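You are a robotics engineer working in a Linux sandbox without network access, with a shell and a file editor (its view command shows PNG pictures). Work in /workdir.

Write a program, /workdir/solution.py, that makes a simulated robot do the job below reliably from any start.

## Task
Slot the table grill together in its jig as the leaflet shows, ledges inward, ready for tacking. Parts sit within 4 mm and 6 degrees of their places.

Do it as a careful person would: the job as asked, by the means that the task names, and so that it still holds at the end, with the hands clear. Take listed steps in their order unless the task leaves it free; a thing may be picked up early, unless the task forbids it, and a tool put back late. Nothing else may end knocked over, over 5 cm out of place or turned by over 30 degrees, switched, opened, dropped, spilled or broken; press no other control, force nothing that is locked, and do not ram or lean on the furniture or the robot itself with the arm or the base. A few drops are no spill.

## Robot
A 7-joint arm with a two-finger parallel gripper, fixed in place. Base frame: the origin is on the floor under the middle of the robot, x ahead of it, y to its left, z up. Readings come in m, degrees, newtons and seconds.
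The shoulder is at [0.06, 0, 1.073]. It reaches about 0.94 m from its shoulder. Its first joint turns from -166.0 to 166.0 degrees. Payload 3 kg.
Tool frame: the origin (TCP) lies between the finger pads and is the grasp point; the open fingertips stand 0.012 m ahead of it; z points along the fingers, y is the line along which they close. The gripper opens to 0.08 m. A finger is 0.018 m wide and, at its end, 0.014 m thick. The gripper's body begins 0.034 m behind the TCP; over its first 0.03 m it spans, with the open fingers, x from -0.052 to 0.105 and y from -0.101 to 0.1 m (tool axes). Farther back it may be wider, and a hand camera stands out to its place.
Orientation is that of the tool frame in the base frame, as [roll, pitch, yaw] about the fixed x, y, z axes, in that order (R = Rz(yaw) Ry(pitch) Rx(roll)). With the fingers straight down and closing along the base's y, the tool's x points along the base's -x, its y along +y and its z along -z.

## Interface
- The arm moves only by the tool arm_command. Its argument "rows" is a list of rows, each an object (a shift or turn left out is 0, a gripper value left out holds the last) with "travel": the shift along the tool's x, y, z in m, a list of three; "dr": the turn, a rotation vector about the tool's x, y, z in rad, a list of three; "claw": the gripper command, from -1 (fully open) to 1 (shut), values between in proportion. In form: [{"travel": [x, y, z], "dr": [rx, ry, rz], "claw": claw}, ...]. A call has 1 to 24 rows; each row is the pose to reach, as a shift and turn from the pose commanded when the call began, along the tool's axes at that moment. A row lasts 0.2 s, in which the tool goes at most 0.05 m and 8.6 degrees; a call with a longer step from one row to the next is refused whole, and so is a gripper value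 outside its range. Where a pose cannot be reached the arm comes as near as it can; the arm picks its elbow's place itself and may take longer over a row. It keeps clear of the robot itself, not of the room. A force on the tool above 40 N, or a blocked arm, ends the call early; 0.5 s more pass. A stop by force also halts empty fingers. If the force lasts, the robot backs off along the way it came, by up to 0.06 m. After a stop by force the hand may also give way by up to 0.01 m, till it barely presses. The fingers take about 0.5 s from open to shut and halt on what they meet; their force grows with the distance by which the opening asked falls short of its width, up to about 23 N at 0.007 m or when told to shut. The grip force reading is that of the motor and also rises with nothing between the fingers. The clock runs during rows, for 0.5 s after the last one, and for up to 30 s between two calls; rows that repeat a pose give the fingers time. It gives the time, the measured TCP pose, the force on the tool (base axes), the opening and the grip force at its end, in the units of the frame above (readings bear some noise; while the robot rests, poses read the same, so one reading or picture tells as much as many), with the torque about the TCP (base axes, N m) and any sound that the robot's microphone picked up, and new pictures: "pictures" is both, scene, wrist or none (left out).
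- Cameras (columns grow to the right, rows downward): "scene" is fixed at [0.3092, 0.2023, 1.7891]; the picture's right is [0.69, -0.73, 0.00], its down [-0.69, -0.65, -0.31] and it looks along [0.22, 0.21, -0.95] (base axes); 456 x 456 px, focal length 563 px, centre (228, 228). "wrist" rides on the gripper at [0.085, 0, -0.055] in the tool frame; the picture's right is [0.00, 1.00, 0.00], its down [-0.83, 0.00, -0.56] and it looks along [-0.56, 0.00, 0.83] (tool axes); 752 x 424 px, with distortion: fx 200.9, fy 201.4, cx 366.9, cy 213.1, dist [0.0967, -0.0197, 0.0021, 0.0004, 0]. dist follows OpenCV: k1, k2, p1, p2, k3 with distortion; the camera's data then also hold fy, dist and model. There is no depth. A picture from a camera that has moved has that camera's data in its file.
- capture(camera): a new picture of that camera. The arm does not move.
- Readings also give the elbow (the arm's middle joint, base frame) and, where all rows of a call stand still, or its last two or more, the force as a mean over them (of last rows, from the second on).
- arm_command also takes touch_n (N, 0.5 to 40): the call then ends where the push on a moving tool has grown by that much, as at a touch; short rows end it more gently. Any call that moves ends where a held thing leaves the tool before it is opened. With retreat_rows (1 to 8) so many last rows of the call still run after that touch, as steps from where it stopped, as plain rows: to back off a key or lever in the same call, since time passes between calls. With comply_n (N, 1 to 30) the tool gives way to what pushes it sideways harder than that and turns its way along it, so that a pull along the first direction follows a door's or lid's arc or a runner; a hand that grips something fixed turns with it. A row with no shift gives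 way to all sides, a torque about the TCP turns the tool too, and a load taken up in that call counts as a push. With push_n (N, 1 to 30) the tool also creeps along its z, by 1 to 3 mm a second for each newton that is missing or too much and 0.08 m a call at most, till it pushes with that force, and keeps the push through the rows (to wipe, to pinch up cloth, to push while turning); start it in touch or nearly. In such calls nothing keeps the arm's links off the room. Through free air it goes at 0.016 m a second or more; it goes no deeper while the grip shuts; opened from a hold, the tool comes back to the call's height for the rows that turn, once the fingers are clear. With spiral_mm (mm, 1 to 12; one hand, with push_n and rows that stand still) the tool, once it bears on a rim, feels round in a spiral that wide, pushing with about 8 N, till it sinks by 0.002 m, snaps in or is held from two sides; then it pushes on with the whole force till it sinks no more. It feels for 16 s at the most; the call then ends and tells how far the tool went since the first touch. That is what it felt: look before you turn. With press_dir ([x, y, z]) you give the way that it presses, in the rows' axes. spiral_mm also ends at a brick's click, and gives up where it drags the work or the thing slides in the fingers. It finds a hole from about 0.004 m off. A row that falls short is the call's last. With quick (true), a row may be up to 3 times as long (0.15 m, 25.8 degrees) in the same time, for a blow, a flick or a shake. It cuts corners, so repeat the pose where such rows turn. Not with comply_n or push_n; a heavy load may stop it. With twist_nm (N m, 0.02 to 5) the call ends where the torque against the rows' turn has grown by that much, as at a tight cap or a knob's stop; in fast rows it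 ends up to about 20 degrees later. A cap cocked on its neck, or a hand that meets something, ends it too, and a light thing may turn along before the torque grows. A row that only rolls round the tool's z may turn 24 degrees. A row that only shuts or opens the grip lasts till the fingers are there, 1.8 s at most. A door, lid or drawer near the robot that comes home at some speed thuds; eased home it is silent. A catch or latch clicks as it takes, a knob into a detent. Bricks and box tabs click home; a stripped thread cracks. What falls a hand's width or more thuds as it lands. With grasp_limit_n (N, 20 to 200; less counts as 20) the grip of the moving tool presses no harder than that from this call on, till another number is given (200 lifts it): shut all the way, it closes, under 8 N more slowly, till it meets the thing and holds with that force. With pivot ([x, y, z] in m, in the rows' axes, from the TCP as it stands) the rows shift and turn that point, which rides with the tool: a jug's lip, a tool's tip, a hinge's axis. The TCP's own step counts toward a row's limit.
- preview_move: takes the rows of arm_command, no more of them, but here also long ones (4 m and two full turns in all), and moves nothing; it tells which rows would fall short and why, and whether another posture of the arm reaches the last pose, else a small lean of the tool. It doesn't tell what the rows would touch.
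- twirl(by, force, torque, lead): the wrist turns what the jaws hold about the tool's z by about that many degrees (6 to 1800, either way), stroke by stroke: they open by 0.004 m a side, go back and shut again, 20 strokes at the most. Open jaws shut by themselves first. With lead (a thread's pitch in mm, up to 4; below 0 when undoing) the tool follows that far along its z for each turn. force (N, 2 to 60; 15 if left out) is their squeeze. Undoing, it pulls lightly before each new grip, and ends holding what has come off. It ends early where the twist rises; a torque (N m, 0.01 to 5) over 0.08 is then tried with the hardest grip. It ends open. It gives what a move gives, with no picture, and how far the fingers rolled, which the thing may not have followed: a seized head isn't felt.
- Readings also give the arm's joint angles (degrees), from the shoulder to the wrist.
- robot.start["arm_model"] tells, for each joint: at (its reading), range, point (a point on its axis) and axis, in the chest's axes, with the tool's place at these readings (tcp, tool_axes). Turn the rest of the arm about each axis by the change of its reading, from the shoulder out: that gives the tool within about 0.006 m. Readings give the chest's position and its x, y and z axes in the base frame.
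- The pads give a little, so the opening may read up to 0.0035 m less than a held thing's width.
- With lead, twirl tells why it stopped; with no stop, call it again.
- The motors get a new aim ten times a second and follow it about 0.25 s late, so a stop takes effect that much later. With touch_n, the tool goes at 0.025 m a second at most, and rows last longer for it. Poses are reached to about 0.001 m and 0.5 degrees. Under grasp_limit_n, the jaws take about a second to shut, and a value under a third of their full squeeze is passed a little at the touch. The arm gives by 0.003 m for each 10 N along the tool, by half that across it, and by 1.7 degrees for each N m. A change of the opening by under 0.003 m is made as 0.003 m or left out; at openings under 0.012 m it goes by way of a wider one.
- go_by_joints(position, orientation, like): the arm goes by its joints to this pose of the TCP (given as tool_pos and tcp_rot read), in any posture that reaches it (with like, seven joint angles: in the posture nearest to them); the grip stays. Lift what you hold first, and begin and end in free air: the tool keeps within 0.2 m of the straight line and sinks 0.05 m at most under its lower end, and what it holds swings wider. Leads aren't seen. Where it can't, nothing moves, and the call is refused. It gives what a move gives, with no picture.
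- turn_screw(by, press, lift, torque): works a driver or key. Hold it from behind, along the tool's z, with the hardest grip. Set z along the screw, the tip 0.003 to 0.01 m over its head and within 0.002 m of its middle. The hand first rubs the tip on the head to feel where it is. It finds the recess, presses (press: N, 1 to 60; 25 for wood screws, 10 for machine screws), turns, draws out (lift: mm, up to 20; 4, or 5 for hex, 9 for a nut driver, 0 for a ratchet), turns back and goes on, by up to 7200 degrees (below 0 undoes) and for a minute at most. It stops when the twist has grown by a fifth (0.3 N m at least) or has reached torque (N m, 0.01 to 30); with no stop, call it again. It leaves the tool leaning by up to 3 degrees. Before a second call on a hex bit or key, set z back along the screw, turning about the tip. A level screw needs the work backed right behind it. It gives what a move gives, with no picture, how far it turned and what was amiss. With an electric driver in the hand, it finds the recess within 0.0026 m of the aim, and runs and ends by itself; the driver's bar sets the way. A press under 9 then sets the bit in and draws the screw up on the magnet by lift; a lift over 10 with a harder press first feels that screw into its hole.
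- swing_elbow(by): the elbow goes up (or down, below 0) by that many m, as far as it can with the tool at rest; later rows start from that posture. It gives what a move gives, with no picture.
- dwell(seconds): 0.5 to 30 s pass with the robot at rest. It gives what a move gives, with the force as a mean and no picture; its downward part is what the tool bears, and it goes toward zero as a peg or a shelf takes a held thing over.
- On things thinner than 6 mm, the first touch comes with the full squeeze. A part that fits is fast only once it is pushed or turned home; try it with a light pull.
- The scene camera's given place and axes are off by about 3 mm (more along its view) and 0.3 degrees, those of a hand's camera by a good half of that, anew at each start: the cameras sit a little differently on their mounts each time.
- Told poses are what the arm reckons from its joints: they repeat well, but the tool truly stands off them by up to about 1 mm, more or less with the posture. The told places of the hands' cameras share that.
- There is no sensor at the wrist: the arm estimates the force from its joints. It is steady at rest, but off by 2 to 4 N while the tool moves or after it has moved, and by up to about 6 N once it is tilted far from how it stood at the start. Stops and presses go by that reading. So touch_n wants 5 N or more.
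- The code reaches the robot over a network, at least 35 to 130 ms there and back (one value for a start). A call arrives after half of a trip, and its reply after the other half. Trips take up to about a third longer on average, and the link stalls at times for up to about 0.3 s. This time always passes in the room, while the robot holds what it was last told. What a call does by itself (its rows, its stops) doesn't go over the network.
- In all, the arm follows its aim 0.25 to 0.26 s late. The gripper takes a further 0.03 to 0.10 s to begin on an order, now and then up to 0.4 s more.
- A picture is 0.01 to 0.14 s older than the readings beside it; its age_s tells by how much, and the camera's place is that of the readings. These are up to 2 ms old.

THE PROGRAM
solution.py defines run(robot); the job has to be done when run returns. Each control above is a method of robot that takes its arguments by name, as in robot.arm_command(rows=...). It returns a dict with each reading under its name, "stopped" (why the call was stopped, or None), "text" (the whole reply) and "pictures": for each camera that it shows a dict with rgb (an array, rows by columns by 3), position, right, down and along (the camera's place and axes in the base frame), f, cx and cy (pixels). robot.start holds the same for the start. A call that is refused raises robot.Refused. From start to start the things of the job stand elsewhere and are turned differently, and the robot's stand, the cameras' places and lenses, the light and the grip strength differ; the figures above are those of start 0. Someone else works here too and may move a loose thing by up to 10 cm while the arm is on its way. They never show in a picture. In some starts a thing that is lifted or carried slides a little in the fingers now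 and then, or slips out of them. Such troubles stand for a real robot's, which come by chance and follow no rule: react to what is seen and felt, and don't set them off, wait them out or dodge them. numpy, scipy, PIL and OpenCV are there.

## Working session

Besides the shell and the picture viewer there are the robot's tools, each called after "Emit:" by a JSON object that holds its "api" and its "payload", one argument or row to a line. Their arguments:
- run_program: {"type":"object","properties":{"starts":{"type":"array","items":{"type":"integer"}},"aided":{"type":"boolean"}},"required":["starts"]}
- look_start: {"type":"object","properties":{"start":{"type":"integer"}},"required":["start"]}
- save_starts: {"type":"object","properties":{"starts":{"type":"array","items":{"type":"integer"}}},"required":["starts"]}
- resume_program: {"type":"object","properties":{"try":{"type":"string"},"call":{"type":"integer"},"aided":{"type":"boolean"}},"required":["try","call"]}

Start 0 reads:
t: 0.0
tool_pos: [0.3937, -0.0004, 1.0529]
tcp_rot: [180.0, 0.0, 180.0]
wrist_force: [0.0, 0.0, 0.0]
wrist_torque: [0.0, 0.0, 0.0]
finger_gap: 0.08
grasp_force: 0.0
joint angles: [4.3, -38.3, -4.1, 157.0, -2.9, 61.3, 2.5]
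elbow: [-0.0709, -0.016, 1.3721]
chest position: [-0.0002, -0.0002, 1.0728]
chest axes: [[1.0, 0.0, 0.0], [0.0, 1.0, 0.0], [0.0, 0.0, 1.0]]
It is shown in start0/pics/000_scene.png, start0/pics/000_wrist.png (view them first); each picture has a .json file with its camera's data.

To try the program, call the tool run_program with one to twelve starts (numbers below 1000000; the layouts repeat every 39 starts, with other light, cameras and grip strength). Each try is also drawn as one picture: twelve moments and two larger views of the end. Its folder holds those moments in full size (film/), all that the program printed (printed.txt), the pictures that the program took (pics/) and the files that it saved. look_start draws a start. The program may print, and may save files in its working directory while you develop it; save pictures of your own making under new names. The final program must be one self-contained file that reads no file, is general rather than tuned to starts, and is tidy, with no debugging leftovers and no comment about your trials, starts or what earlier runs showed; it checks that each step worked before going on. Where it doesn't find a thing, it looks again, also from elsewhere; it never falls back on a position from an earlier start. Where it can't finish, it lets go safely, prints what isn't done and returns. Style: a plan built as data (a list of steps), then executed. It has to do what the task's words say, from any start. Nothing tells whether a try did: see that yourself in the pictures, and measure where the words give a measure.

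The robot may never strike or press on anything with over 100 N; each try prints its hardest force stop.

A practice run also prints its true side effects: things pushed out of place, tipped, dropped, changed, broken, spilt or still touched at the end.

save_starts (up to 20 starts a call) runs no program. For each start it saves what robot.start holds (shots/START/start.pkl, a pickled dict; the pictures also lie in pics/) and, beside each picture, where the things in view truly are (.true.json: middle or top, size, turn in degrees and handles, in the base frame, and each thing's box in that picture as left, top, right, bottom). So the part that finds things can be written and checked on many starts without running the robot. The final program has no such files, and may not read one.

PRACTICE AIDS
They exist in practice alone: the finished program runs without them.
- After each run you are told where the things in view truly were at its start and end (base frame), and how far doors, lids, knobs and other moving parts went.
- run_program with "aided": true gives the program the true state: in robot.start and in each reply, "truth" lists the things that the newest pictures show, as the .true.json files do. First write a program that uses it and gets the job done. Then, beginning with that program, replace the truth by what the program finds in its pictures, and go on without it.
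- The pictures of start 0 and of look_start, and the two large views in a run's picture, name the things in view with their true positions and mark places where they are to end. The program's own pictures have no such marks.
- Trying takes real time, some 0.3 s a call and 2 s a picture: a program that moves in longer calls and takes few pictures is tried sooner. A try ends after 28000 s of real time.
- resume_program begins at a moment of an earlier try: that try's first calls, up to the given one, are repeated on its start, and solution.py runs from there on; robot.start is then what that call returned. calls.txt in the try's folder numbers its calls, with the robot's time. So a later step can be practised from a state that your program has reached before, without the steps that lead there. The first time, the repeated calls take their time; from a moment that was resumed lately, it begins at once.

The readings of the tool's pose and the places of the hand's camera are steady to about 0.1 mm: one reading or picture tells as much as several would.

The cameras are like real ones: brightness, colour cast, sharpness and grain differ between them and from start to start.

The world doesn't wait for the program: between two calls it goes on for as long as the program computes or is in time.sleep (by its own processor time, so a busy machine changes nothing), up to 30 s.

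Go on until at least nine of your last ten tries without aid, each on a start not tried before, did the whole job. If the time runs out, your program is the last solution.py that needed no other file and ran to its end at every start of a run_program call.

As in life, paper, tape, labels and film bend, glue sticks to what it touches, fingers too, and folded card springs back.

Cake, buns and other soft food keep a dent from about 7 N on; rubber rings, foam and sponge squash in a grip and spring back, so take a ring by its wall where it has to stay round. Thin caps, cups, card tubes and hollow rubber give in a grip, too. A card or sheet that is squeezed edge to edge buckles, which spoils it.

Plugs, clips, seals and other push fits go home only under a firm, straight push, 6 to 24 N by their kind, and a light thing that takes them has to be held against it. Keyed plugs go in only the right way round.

```bash
cd /workdir; ls -laR . | head -50; cat start0/pics/*.json; nproc; free -g; python3 -V
```

```text
.:
total 16
drwxr-xr-x  4 agent agent 4096 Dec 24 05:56 .
drwxr-xr-x 22 root  root  4096 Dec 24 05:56 ..
drwxr-xr-x  2 agent agent 4096 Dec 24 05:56 pics
drwxr-xr-x  3 agent agent 4096 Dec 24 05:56 start0

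./pics:
total 8
drwxr-xr-x 2 agent agent 4096 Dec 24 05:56 .
drwxr-xr-x 4 agent agent 4096 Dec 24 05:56 ..

./start0:
total 12
drwxr-xr-x 3 agent agent 4096 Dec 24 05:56 .
drwxr-xr-x 4 agent agent 4096 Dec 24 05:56 ..
drwxr-xr-x 2 agent agent 4096 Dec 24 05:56 pics

./start0/pics:
total 784
drwxr-xr-x 2 agent agent   4096 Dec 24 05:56 .
drwxr-xr-x 3 agent agent   4096 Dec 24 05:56 ..
-rw-r--r-- 1 agent agent    197 Jan  1  1970 000_scene.json
-rw-r--r-- 1 agent agent 287447 Jan  1  1970 000_scene.png
-rw-r--r-- 1 agent agent    275 Jan  1  1970 000_wrist.json
-rw-r--r-- 1 agent agent 492743 Jan  1  1970 000_wrist.png
{"position": [0.3092, 0.2023, 1.7891], "right": [0.6855, -0.7281, 0.0], "down": [-0.6928, -0.6523, -0.3075], "along": [0.2239, 0.2108, -0.9515], "f": 563.1, "cx": 228.0, "cy": 228.0, "age_s": 0.09}{"position": [0.3091, 0.0001, 1.1081], "right": [-0.0004, 1.0, -0.0008], "down": [0.8265, 0.0008, 0.5629], "along": [0.5629, -0.0005, -0.8265], "f": 200.9, "cx": 366.9, "cy": 213.1, "fy": 201.4, "dist": [0.0967, -0.0197, 0.0021, 0.0004, 0], "model": "radial", "age_s": 0.091}2
               total        used        free      shared  buff/cache   available
Mem:               3           0           3           0           0           3
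Swap:              0           0           0
Python 3.13.15
```

View /workdir/start0/pics/000_scene.png

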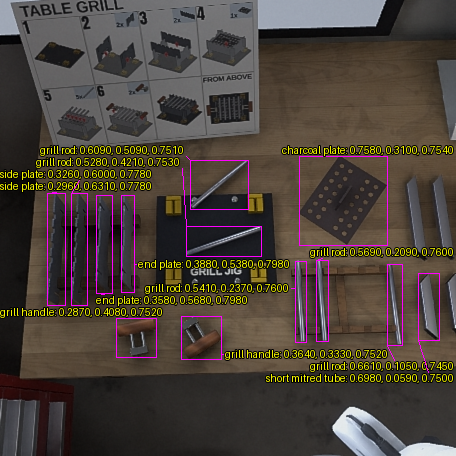

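View /workdir/start0/pics/000_wrist.png

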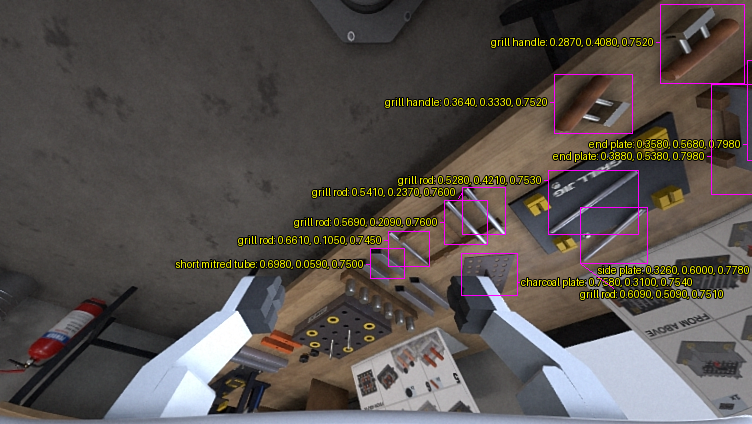

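Emit:
{"api": "save_starts", "payload": {
  "starts": [0,1,2,3,4,5,6,7,8,9,10,11,12,13,14,15,16,17,18,19]
}}

```text
shots/0: start.pkl, pics/000_scene.true.json, pics/000_wrist.true.json
shots/1: start.pkl, pics/000_scene.true.json, pics/000_wrist.true.json
shots/2: start.pkl, pics/000_scene.true.json, pics/000_wrist.true.json
shots/3: start.pkl, pics/000_scene.true.json, pics/000_wrist.true.json
shots/4: start.pkl, pics/000_scene.true.json, pics/000_wrist.true.json
shots/5: start.pkl, pics/000_scene.true.json, pics/000_wrist.true.json
shots/6: start.pkl, pics/000_scene.true.json, pics/000_wrist.true.json
shots/7: start.pkl, pics/000_scene.true.json, pics/000_wrist.true.json
shots/8: start.pkl, pics/000_scene.true.json, pics/000_wrist.true.json
shots/9: start.pkl, pics/000_scene.true.json, pics/000_wrist.true.json
shots/10: start.pkl, pics/000_scene.true.json, pics/000_wrist.true.json
shots/11: start.pkl, pics/000_scene.true.json, pics/000_wrist.true.json
shots/12: start.pkl, pics/000_scene.true.json, pics/000_wrist.true.json
shots/13: start.pkl, pics/000_scene.true.json, pics/000_wrist.true.json
shots/14: start.pkl, pics/000_scene.true.json, pics/000_wrist.true.json
shots/15: start.pkl, pics/000_scene.true.json, pics/000_wrist.true.json
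shots/16: start.pkl, pics/000_scene.true.json, pics/000_wrist.true.json
shots/17: start.pkl, pics/000_scene.true.json, pics/000_wrist.true.json
shots/18: start.pkl, pics/000_scene.true.json, pics/000_wrist.true.json
shots/19: start.pkl, pics/000_scene.true.json, pics/000_wrist.true.json
```

Emit:
{"api": "look_start", "payload": {
  "start": 1
}}

```text
t: 0.0
tool_pos: [0.3863, 0.2841, 1.0249]
tcp_rot: [180.0, -0.1, -179.9]
wrist_force: [0.0, 0.0, 0.0]
wrist_torque: [0.0, 0.0, 0.0]
finger_gap: 0.0801
grasp_force: 0.1
joint angles: [40.8, -16.5, 0.3, 143.8, 0.1, 52.7, 40.9]
elbow: [0.0521, -0.0071, 1.3991]
chest position: [-0.0001, 0.0001, 1.0728]
chest axes: [[1.0, 0.0, 0.0], [0.0, 1.0, 0.0], [0.0, 0.0, 1.0]]
pictures: runs/002_start1/pics/000_scene.png, runs/002_start1/pics/000_wrist.png
```

Emit:
{"api": "save_starts", "payload": {
  "starts": [20,21,22,23,24,25,26,27,28,29,30,31,32,33,34,35,36,37,38]
}}

```text
shots/20: start.pkl, pics/000_scene.true.json, pics/000_wrist.true.json
shots/21: start.pkl, pics/000_scene.true.json, pics/000_wrist.true.json
shots/22: start.pkl, pics/000_scene.true.json, pics/000_wrist.true.json
shots/23: start.pkl, pics/000_scene.true.json, pics/000_wrist.true.json
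shots/24: start.pkl, pics/000_scene.true.json, pics/000_wrist.true.json
shots/25: start.pkl, pics/000_scene.true.json, pics/000_wrist.true.json
shots/26: start.pkl, pics/000_scene.true.json, pics/000_wrist.true.json
shots/27: start.pkl, pics/000_scene.true.json, pics/000_wrist.true.json
shots/28: start.pkl, pics/000_scene.true.json, pics/000_wrist.true.json
shots/29: start.pkl, pics/000_scene.true.json, pics/000_wrist.true.json
shots/30: start.pkl, pics/000_scene.true.json, pics/000_wrist.true.json
shots/31: start.pkl, pics/000_scene.true.json, pics/000_wrist.true.json
shots/32: start.pkl, pics/000_scene.true.json, pics/000_wrist.true.json
shots/33: start.pkl, pics/000_scene.true.json, pics/000_wrist.true.json
shots/34: start.pkl, pics/000_scene.true.json, pics/000_wrist.true.json
shots/35: start.pkl, pics/000_scene.true.json, pics/000_wrist.true.json
shots/36: start.pkl, pics/000_scene.true.json, pics/000_wrist.true.json
shots/37: start.pkl, pics/000_scene.true.json, pics/000_wrist.true.json
shots/38: start.pkl, pics/000_scene.true.json, pics/000_wrist.true.json
```

```bash
cd /workdir; cat shots/0/pics/000_scene.true.json; echo; cat shots/0/pics/000_wrist.true.json; echo; python3 -c "
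import pickle
d=pickle.load(open('shots/0/start.pkl','rb'))
for k,v in d.items():
    if k!='pictures': print(k,':',v)
for c,p in d['pictures'].items():
    print(c,{k:(v if k!='rgb' else v.shape) for k,v in p.items()})
"; pip list 2>/dev/null
```

```text
{"time_s": 0.0, "things": [{"name": "end plate", "centre": [0.358, 0.568, 0.798], "size": [0.156, 0.015, 0.105], "yaw": 45.0, "tilt": 0, "foot_top_z": [0.746, 0.851], "box": [96, 195, 112, 293]}, {"name": "side plate", "centre": [0.296, 0.631, 0.778], "size": [0.2, 0.003, 0.065], "yaw": 45.0, "tilt": 0, "foot_top_z": [0.746, 0.811], "box": [47, 193, 65, 305]}, {"name": "grill handle", "centre": [0.287, 0.408, 0.752], "size": [0.061, 0.07, 0.024], "yaw": 55.0, "tilt": 0, "foot_top_z": [0.74, 0.764], "box": [116, 318, 156, 357]}, {"name": "end plate", "centre": [0.388, 0.538, 0.798], "size": [0.156, 0.015, 0.105], "yaw": 45.0, "tilt": 0, "foot_top_z": [0.746, 0.851], "box": [121, 195, 134, 292]}, {"name": "side plate", "centre": [0.326, 0.6, 0.778], "size": [0.2, 0.003, 0.065], "yaw": 45.0, "tilt": 0, "foot_top_z": [0.746, 0.811], "box": [71, 193, 87, 305]}, {"name": "grill handle", "centre": [0.364, 0.333, 0.752], "size": [0.061, 0.07, 0.024], "yaw": -104.0, "tilt": 0, "foot_top_z": [0.74, 0.764], "box": [181, 316, 221, 359]}, {"name": "charcoal plate", "centre": [0.758, 0.31, 0.754], "size": [0.153, 0.113, 0.028], "yaw": 8.0, "tilt": 0, "foot_top_z": [0.74, 0.768], "box": [299, 156, 387, 245]}, {"name": "grill rod", "centre": [0.541, 0.237, 0.76], "size": [0.15, 0.01, 0.01], "yaw": 45.0, "tilt": 0, "foot_top_z": [0.755, 0.765], "box": [295, 261, 306, 342]}, {"name": "grill rod", "centre": [0.569, 0.209, 0.76], "size": [0.15, 0.01, 0.01], "yaw": 45.0, "tilt": 0, "foot_top_z": [0.755, 0.765], "box": [316, 260, 328, 341]},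 {"name": "grill rod", "centre": [0.528, 0.421, 0.753], "size": [0.15, 0.01, 0.01], "yaw": 153.0, "tilt": 0, "foot_top_z": [0.748, 0.758], "box": [186, 226, 261, 256]}, {"name": "grill rod", "centre": [0.609, 0.509, 0.751], "size": [0.15, 0.01, 0.01], "yaw": 177.0, "tilt": 140, "foot_top_z": [0.738, 0.763], "box": [190, 160, 248, 209]}, {"name": "grill rod", "centre": [0.661, 0.105, 0.745], "size": [0.15, 0.01, 0.01], "yaw": -135.0, "tilt": 0, "foot_top_z": [0.74, 0.75], "box": [387, 264, 402, 345]}, {"name": "short mitred tube", "centre": [0.698, 0.059, 0.75], "size": [0.124, 0.02, 0.02], "yaw": 45.0, "tilt": 0, "foot_top_z": [0.74, 0.76], "box": [418, 273, 439, 340]}]}
{"time_s": 0.0, "things": [{"name": "end plate", "centre": [0.358, 0.568, 0.798], "size": [0.156, 0.015, 0.105], "yaw": 45.0, "tilt": 0, "foot_top_z": [0.746, 0.851], "box": [747, 60, 803, 160]}, {"name": "side plate", "centre": [0.296, 0.631, 0.778], "size": [0.2, 0.003, 0.065], "yaw": 45.0, "tilt": 0, "foot_top_z": [0.746, 0.811]}, {"name": "grill handle", "centre": [0.287, 0.408, 0.752], "size": [0.061, 0.07, 0.024], "yaw": 55.0, "tilt": 0, "foot_top_z": [0.74, 0.764], "box": [660, 4, 744, 83]}, {"name": "end plate", "centre": [0.388, 0.538, 0.798], "size": [0.156, 0.015, 0.105], "yaw": 45.0, "tilt": 0, "foot_top_z": [0.746, 0.851], "box": [711, 84, 805, 194]}, {"name": "side plate", "centre": [0.326, 0.6, 0.778], "size": [0.2, 0.003, 0.065], "yaw": 45.0, "tilt": 0, "foot_top_z": [0.746, 0.811], "box": [768, 24, 788, 72]}, {"name": "grill handle", "centre": [0.364, 0.333, 0.752], "size": [0.061, 0.07, 0.024], "yaw": -104.0, "tilt": 0, "foot_top_z": [0.74, 0.764], "box": [554, 74, 632, 133]}, {"name": "charcoal plate", "centre": [0.758, 0.31, 0.754], "size": [0.153, 0.113, 0.028], "yaw": 8.0, "tilt": 0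, "foot_top_z": [0.74, 0.768], "box": [461, 253, 517, 295]}, {"name": "grill rod", "centre": [0.541, 0.237, 0.76], "size": [0.15, 0.01, 0.01], "yaw": 45.0, "tilt": 0, "foot_top_z": [0.755, 0.765], "box": [462, 187, 505, 234]}, {"name": "grill rod", "centre": [0.569, 0.209, 0.76], "size": [0.15, 0.01, 0.01], "yaw": 45.0, "tilt": 0, "foot_top_z": [0.755, 0.765], "box": [444, 200, 487, 244]}, {"name": "grill rod", "centre": [0.528, 0.421, 0.753], "size": [0.15, 0.01, 0.01], "yaw": 153.0, "tilt": 0, "foot_top_z": [0.748, 0.758], "box": [548, 170, 638, 234]}, {"name": "grill rod", "centre": [0.609, 0.509, 0.751], "size": [0.15, 0.01, 0.01], "yaw": 177.0, "tilt": 140, "foot_top_z": [0.738, 0.763], "box": [580, 207, 647, 263]}, {"name": "grill rod", "centre": [0.661, 0.105, 0.745], "size": [0.15, 0.01, 0.01], "yaw": -135.0, "tilt": 0, "foot_top_z": [0.74, 0.75], "box": [388, 231, 429, 266]}, {"name": "short mitred tube", "centre": [0.698, 0.059, 0.75], "size": [0.124, 0.02, 0.02], "yaw": 45.0, "tilt": 0, "foot_top_z": [0.74, 0.76], "box": [370, 248, 404, 278]}]}
stopped : None
text : t: 0.0
tool_pos: [0.3937, -0.0004, 1.0529]
tcp_rot: [180.0, 0.0, 180.0]
wrist_force: [0.0, 0.0, 0.0]
wrist_torque: [0.0, 0.0, 0.0]
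finger_gap: 0.08
grasp_force: 0.0
joint angles: [4.3, -38.3, -4.1, 157.0, -2.9, 61.3, 2.5]
elbow: [-0.0709, -0.016, 1.3721]
chest position: [-0.0002, -0.0002, 1.0728]
chest axes: [[1.0, 0.0, 0.0], [0.0, 1.0, 0.0], [0.0, 0.0, 1.0]]
t : 0.0
tool_pos : [0.3937, -0.0004, 1.0529]
tcp_rot : [180.0, 0.0, 180.0]
wrist_force : [0.0, 0.0, 0.0]
wrist_torque : [0.0, 0.0, 0.0]
finger_gap : 0.08
grasp_force : 0.0
joint angles : [4.3, -38.3, -4.1, 157.0, -2.9, 61.3, 2.5]
elbow : [-0.0709, -0.016, 1.3721]
chest position : [-0.0002, -0.0002, 1.0728]
chest axes : [[1.0, 0.0, 0.0], [0.0, 1.0, 0.0], [0.0, 0.0, 1.0]]
arm_model : {'at': [4.27, -38.33, -4.11, 156.96, -2.94, 61.29, 2.46], 'range': [[-164.0, 164.0], [-99.0, 99.0], [-164.0, 164.0], [6.0, 174.0], [-164.0, 164.0], [-33.0, 179.0], [-209.0, 119.0]], 'point': [[0.06, 0.0, 0.0], [0.06, 0.0, 0.0], [-0.1354, -0.0146, 0.2479], [-0.0706, -0.0157, 0.2989], [0.3057, -0.0038, 0.187], [0.3057, -0.0038, 0.187], [0.3936, -0.0001, 0.08]], 'axis': [[0.0, 0.0, 1.0], [-0.0745, 0.9972, 0.0], [-0.6185, -0.0462, 0.7845], [-0.0182, 0.9988, 0.0445], [0.8766, 0.0374, -0.4798], [-0.0429, 0.9991, -0.0005], [0.0006, -0.0005, -1.0]], 'slides': [False, False, False, False, False, False, False], 'tcp': [0.3937, -0.0002, -0.02], 'tool_axes': [[-1.0, 0.0, -0.0006], [0.0, 1.0, -0.0005], [0.0006, -0.0005, -1.0]]}
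scene {'position': array([0.3092, 0.2023, 1.7891]), 'right': array([ 0.6855, -0.7281,  0.    ]), 'down': array([-0.6928, -0.6523, -0.3075]), 'along': array([ 0.2239,  0.2108, -0.9515]), 'f': 563.1, 'cx': 228.0, 'cy': 228.0, 'age_s': 0.09, 'rgb': (456, 456, 3)}
wrist {'position': array([3.0910e-01, 1.0000e-04, 1.1081e+00]), 'right': array([-4.e-04,  1.e+00, -8.e-04]), 'down': array([8.265e-01, 8.000e-04, 5.629e-01]), 'along': array([ 5.629e-01, -5.000e-04, -8.265e-01]), 'f': 200.9, 'cx': 366.9, 'cy': 213.1, 'fy': 201.4, 'dist': array([ 0.0967, -0.0197,  0.0021,  0.0004,  0.    ]), 'model': 'radial', 'age_s': 0.091, 'rgb': (424, 752, 3)}
```

View /workdir/runs/002_start1/pics/000_scene.png

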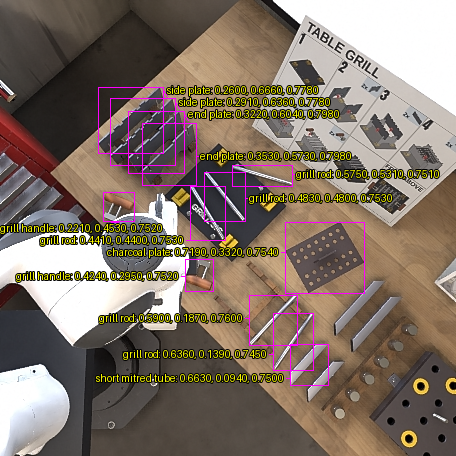

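View /workdir/runs/002_start1/pics/000_wrist.png

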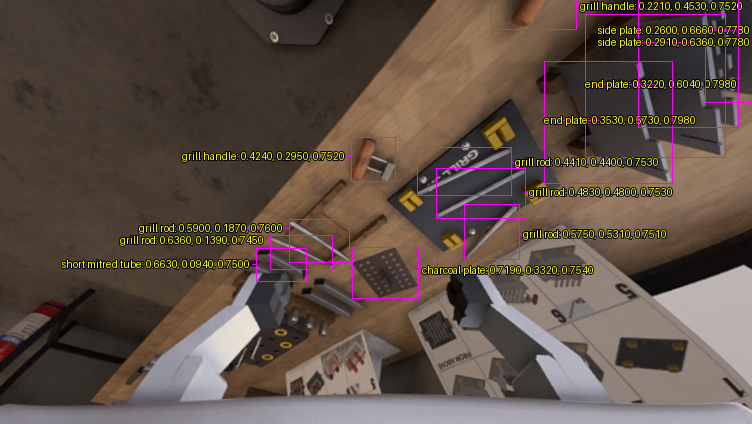

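```bash
cd /workdir; mkdir -p v; python3 -c "
import pickle,cv2,numpy as np
for g in range(4):
    ims=[]
    for s in range(g*12,min(39,g*12+12)):
        d=pickle.load(open(f'shots/{s}/start.pkl','rb'))
        im=d['pictures']['scene']['rgb'][:,:,::-1].copy()
        im=cv2.resize(im,(456,456))
        cv2.putText(im,str(s),(5,25),0,0.9,(0,255,0),2)
        ims.append(im)
    while len(ims)<12: ims.append(np.zeros_like(ims[0]))
    cv2.imwrite(f'v/m{g}.png',np.vstack([np.hstack(ims[i*4:i*4+4]) for i in range(3)]))
import json
for s in range(39):
    d=pickle.load(open(f'shots/{s}/start.pkl','rb'))
    p=d['pictures']['scene'];w=d['pictures']['wrist']
    print(s,d['tool_pos'],d['tcp_rot'],d['chest position'],p['position'],p['along'],p['f'],p['rgb'].shape,w['f'],w['rgb'].shape,w['dist'][:2])
"
```

```text
0 [0.3937, -0.0004, 1.0529] [180.0, 0.0, 180.0] [-0.0002, -0.0002, 1.0728] [0.3092 0.2023 1.7891] [ 0.2239  0.2108 -0.9515] 563.1 (456, 456, 3) 200.9 (424, 752, 3) [ 0.0967 -0.0197]
1 [0.3863, 0.2841, 1.0249] [180.0, -0.1, -179.9] [-0.0001, 0.0001, 1.0728] [0.482  0.2169 1.757 ] [ 0.0022  0.1862 -0.9825] 432.1 (456, 456, 3) 200.9 (424, 752, 3) [ 0.0967 -0.0197]
2 [0.4505, -0.1306, 1.0333] [180.0, 0.0, -180.0] [0.0001, 0.0001, 1.0729] [ 0.213  -0.0099  2.098 ] [ 0.2567 -0.1263 -0.9582] 626.4 (456, 456, 3) 200.9 (424, 752, 3) [ 0.0967 -0.0197]
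3 [0.2895, -0.3522, 1.0437] [179.8, 0.0, -179.8] [0.0001, -0.0001, 1.0728] [ 0.3534 -0.2163  1.7687] [ 0.1831  0.1295 -0.9745] 450.2 (456, 456, 3) 200.9 (424, 752, 3) [ 0.0967 -0.0197]
4 [0.1378, 0.5372, 1.0671] [-179.9, 0.0, -179.9] [0.0001, -0.0001, 1.0731] [0.2529 0.056  1.7531] [ 0.1559  0.2222 -0.9624] 518.4 (456, 456, 3) 200.9 (424, 752, 3) [ 0.0967 -0.0197]
5 [0.2732, 0.4232, 1.0439] [-180.0, 0.0, -180.0] [0.0001, -0.0002, 1.073] [0.2473 0.0296 1.7459] [ 0.1169  0.3414 -0.9326] 456.5 (456, 456, 3) 200.9 (424, 752, 3) [ 0.0967 -0.0197]
6 [0.3886, 0.1326, 1.0897] [180.0, 0.0, -180.0] [0.0002, -0.0001, 1.0731] [0.2895 0.4074 1.7901] [ 0.1811  0.0535 -0.982 ] 505.4 (456, 456, 3) 200.9 (424, 752, 3) [ 0.0967 -0.0197]
7 [0.4372, 0.3494, 0.9883] [180.0, 0.0, 180.0] [-0.0, -0.0001, 1.073] [0.3314 0.3411 1.7717] [ 0.133   0.0587 -0.9894] 492.1 (456, 456, 3) 200.9 (424, 752, 3) [ 0.0967 -0.0197]
8 [0.4507, 0.1795, 0.9976] [-180.0, 0.0, 180.0] [0.0001, -0.0001, 1.0732] [ 0.5137 -0.3449  1.7672] [ 0.1387  0.1927 -0.9714] 470.0 (456, 456, 3) 200.9 (424, 752, 3) [ 0.0967 -0.0197]
9 [0.2527, 0.4507, 1.0594] [-180.0, 0.0, -180.0] [-0.0, 0.0, 1.0729] [0.5213 0.0198 1.7161] [-0.039   0.345  -0.9378] 472.9 (456, 456, 3) 200.9 (424, 752, 3) [ 0.0967 -0.0197]
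10 [0.4601, 0.1529, 1.0232] [180.0, 0.0, -180.0] [0.0001, 0.0, 1.073] [0.3765 0.2763 1.7738] [ 0.0909  0.1523 -0.9842] 508.9 (456, 456, 3) 200.9 (424, 752, 3) [ 0.0967 -0.0197]
11 [0.3816, 0.1552, 1.0175] [180.0, 0.0, -180.0] [0.0, -0.0001, 1.0728] [0.2999 0.2006 1.7318] [ 0.1837  0.2413 -0.9529] 489.2 (456, 456, 3) 200.9 (424, 752, 3) [ 0.0967 -0.0197]
12 [0.4819, 0.0572, 1.0388] [-180.0, 0.0, -180.0] [0.0001, 0.0001, 1.073] [0.306  0.2596 1.7477] [ 0.1293  0.1375 -0.982 ] 538.7 (456, 456, 3) 200.9 (424, 752, 3) [ 0.0967 -0.0197]
13 [0.3927, 0.2853, 0.987] [-180.0, 0.0, -179.9] [-0.0001, 0.0001, 1.0732] [ 0.4154 -0.0754  1.7844] [ 0.2463 -0.0038 -0.9692] 537.4 (456, 456, 3) 200.9 (424, 752, 3) [ 0.0967 -0.0197]
14 [0.5408, -0.065, 1.0685] [180.0, 0.0, 180.0] [0.0, -0.0001, 1.0732] [ 0.2294 -0.4097  1.7259] [ 0.2143  0.2037 -0.9553] 438.4 (456, 456, 3) 200.9 (424, 752, 3) [ 0.0967 -0.0197]
15 [0.4315, 0.02, 1.0313] [180.0, -0.1, -180.0] [-0.0002, 0.0, 1.0729] [-0.2667  0.58    1.4831] [ 0.7381 -0.16   -0.6555] 408.3 (456, 456, 3) 200.9 (424, 752, 3) [ 0.0967 -0.0197]
16 [0.307, 0.4396, 1.0459] [-179.9, 0.0, -179.9] [0.0001, -0.0, 1.073] [-0.3481  0.6061  1.3742] [ 0.7233 -0.3044 -0.6198] 435.9 (456, 456, 3) 200.9 (424, 752, 3) [ 0.0967 -0.0197]
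17 [0.472, 0.0369, 1.0906] [179.9, 0.0, -180.0] [-0.0, -0.0001, 1.0731] [ 0.3008 -0.3997  1.7208] [ 0.1479  0.2415 -0.9591] 446.3 (456, 456, 3) 200.9 (424, 752, 3) [ 0.0967 -0.0197]
18 [0.4394, 0.0579, 0.9935] [180.0, 0.0, -180.0] [-0.0001, 0.0001, 1.0727] [0.2589 0.3672 1.7638] [ 0.2195  0.0679 -0.9733] 495.1 (456, 456, 3) 200.9 (424, 752, 3) [ 0.0967 -0.0197]
19 [0.4843, -0.0239, 1.0169] [-180.0, 0.0, 180.0] [-0.0001, -0.0, 1.0729] [ 0.3164 -0.4271  1.7027] [ 0.2407  0.2356 -0.9416] 418.2 (456, 456, 3) 200.9 (424, 752, 3) [ 0.0967 -0.0197]
20 [0.4229, 0.0051, 1.0621] [180.0, 0.0, 180.0] [-0.0, 0.0, 1.073] [ 0.4281 -0.1731  1.8149] [ 0.1172 -0.0717 -0.9905] 379.0 (456, 456, 3) 200.9 (424, 752, 3) [ 0.0967 -0.0197]
21 [0.3213, -0.4133, 1.0371] [-179.9, 0.0, -180.0] [-0.0, 0.0002, 1.073] [0.1682 0.1716 2.0442] [ 0.285  -0.2236 -0.9321] 626.4 (456, 456, 3) 200.9 (424, 752, 3) [ 0.0967 -0.0197]
22 [0.3729, 0.3908, 1.0801] [180.0, 0.0, -180.0] [0.0001, -0.0001, 1.0729] [0.3614 0.3279 1.7999] [ 0.0838  0.1375 -0.9869] 495.7 (456, 456, 3) 200.9 (424, 752, 3) [ 0.0967 -0.0197]
23 [0.3718, -0.0797, 1.069] [-179.8, 0.0, -179.9] [0.0002, -0.0, 1.0729] [ 0.2459 -0.3073  1.7742] [ 0.272   0.0711 -0.9597] 457.6 (456, 456, 3) 200.9 (424, 752, 3) [ 0.0967 -0.0197]
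24 [0.0506, 0.5575, 1.0323] [180.0, 0.0, -180.0] [-0.0, -0.0, 1.0728] [0.236  0.0211 2.0827] [ 0.1063  0.2913 -0.9507] 626.4 (456, 456, 3) 200.9 (424, 752, 3) [ 0.0967 -0.0197]
25 [0.4315, 0.2119, 1.0857] [-180.0, 0.0, -180.0] [-0.0, 0.0002, 1.0729] [-0.0063  0.5136  1.7272] [ 0.3769 -0.0211 -0.926 ] 478.0 (456, 456, 3) 200.9 (424, 752, 3) [ 0.0967 -0.0197]
26 [0.4445, 0.166, 1.0365] [180.0, -0.1, -180.0] [-0.0001, 0.0, 1.073] [0.1254 0.4375 1.7637] [ 0.3521  0.0269 -0.9356] 493.9 (456, 456, 3) 200.9 (424, 752, 3) [ 0.0967 -0.0197]
27 [0.3642, -0.321, 1.0435] [180.0, 0.0, -180.0] [0.0001, -0.0001, 1.0731] [0.4005 0.0638 1.7386] [ 0.2051 -0.2038 -0.9573] 501.1 (456, 456, 3) 200.9 (424, 752, 3) [ 0.0967 -0.0197]
28 [0.3572, -0.1164, 1.0619] [-180.0, 0.0, -179.9] [-0.0, 0.0, 1.0731] [ 0.3395 -0.1771  1.7867] [ 0.2453 -0.0225 -0.9692] 443.2 (456, 456, 3) 200.9 (424, 752, 3) [ 0.0967 -0.0197]
29 [0.427, 0.0455, 1.0531] [180.0, -0.1, 179.9] [-0.0, 0.0001, 1.0729] [ 0.474  -0.1329  1.7953] [ 0.1615  0.0064 -0.9869] 539.1 (456, 456, 3) 200.9 (424, 752, 3) [ 0.0967 -0.0197]
30 [0.1899, 0.4244, 1.0238] [179.9, 0.0, 179.9] [-0.0001, -0.0001, 1.0729] [0.4729 0.161  1.7832] [ 0.0307  0.1734 -0.9844] 455.8 (456, 456, 3) 200.9 (424, 752, 3) [ 0.0967 -0.0197]
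31 [0.4117, -0.1868, 1.0617] [180.0, 0.0, -179.9] [-0.0001, -0.0, 1.0729] [0.1565 0.0999 2.0644] [ 0.2759 -0.2539 -0.927 ] 610.0 (456, 456, 3) 200.9 (424, 752, 3) [ 0.0967 -0.0197]
32 [0.4776, 0.087, 1.0066] [179.8, 0.0, 179.6] [0.0002, 0.0001, 1.0731] [0.0299 0.1301 1.7329] [ 0.3282  0.2488 -0.9112] 563.9 (456, 456, 3) 200.9 (424, 752, 3) [ 0.0967 -0.0197]
33 [0.3602, -0.121, 1.0734] [180.0, 0.1, -180.0] [-0.0, 0.0, 1.073] [0.3373 0.0608 1.7223] [ 0.2308 -0.2238 -0.9469] 404.7 (456, 456, 3) 200.9 (424, 752, 3) [ 0.0967 -0.0197]
34 [0.4677, -0.1818, 1.0402] [179.9, 0.0, 179.9] [0.0, -0.0, 1.073] [ 0.4477 -0.2485  1.7703] [ 0.0961  0.1131 -0.9889] 427.3 (456, 456, 3) 200.9 (424, 752, 3) [ 0.0967 -0.0197]
35 [0.4574, 0.1623, 1.0047] [180.0, 0.0, 180.0] [0.0, -0.0, 1.0731] [0.1179 0.4483 1.7437] [ 0.3008 -0.113  -0.947 ] 437.9 (456, 456, 3) 200.9 (424, 752, 3) [ 0.0967 -0.0197]
36 [0.468, 0.1288, 1.0285] [-180.0, 0.0, 180.0] [0.0001, 0.0, 1.073] [0.0742 0.2247 1.7113] [ 0.304   0.1621 -0.9388] 580.2 (456, 456, 3) 200.9 (424, 752, 3) [ 0.0967 -0.0197]
37 [0.465, 0.1382, 0.9953] [180.0, 0.0, 180.0] [-0.0001, -0.0, 1.073] [ 0.219  -0.3076  1.7357] [ 0.3512  0.112  -0.9296] 445.7 (456, 456, 3) 200.9 (424, 752, 3) [ 0.0967 -0.0197]
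38 [0.3967, 0.105, 1.0903] [180.0, 0.0, -180.0] [0.0001, -0.0, 1.0729] [0.4716 0.09   1.7024] [ 0.0299  0.3145 -0.9488] 409.7 (456, 456, 3) 200.9 (424, 752, 3) [ 0.0967 -0.0197]
```

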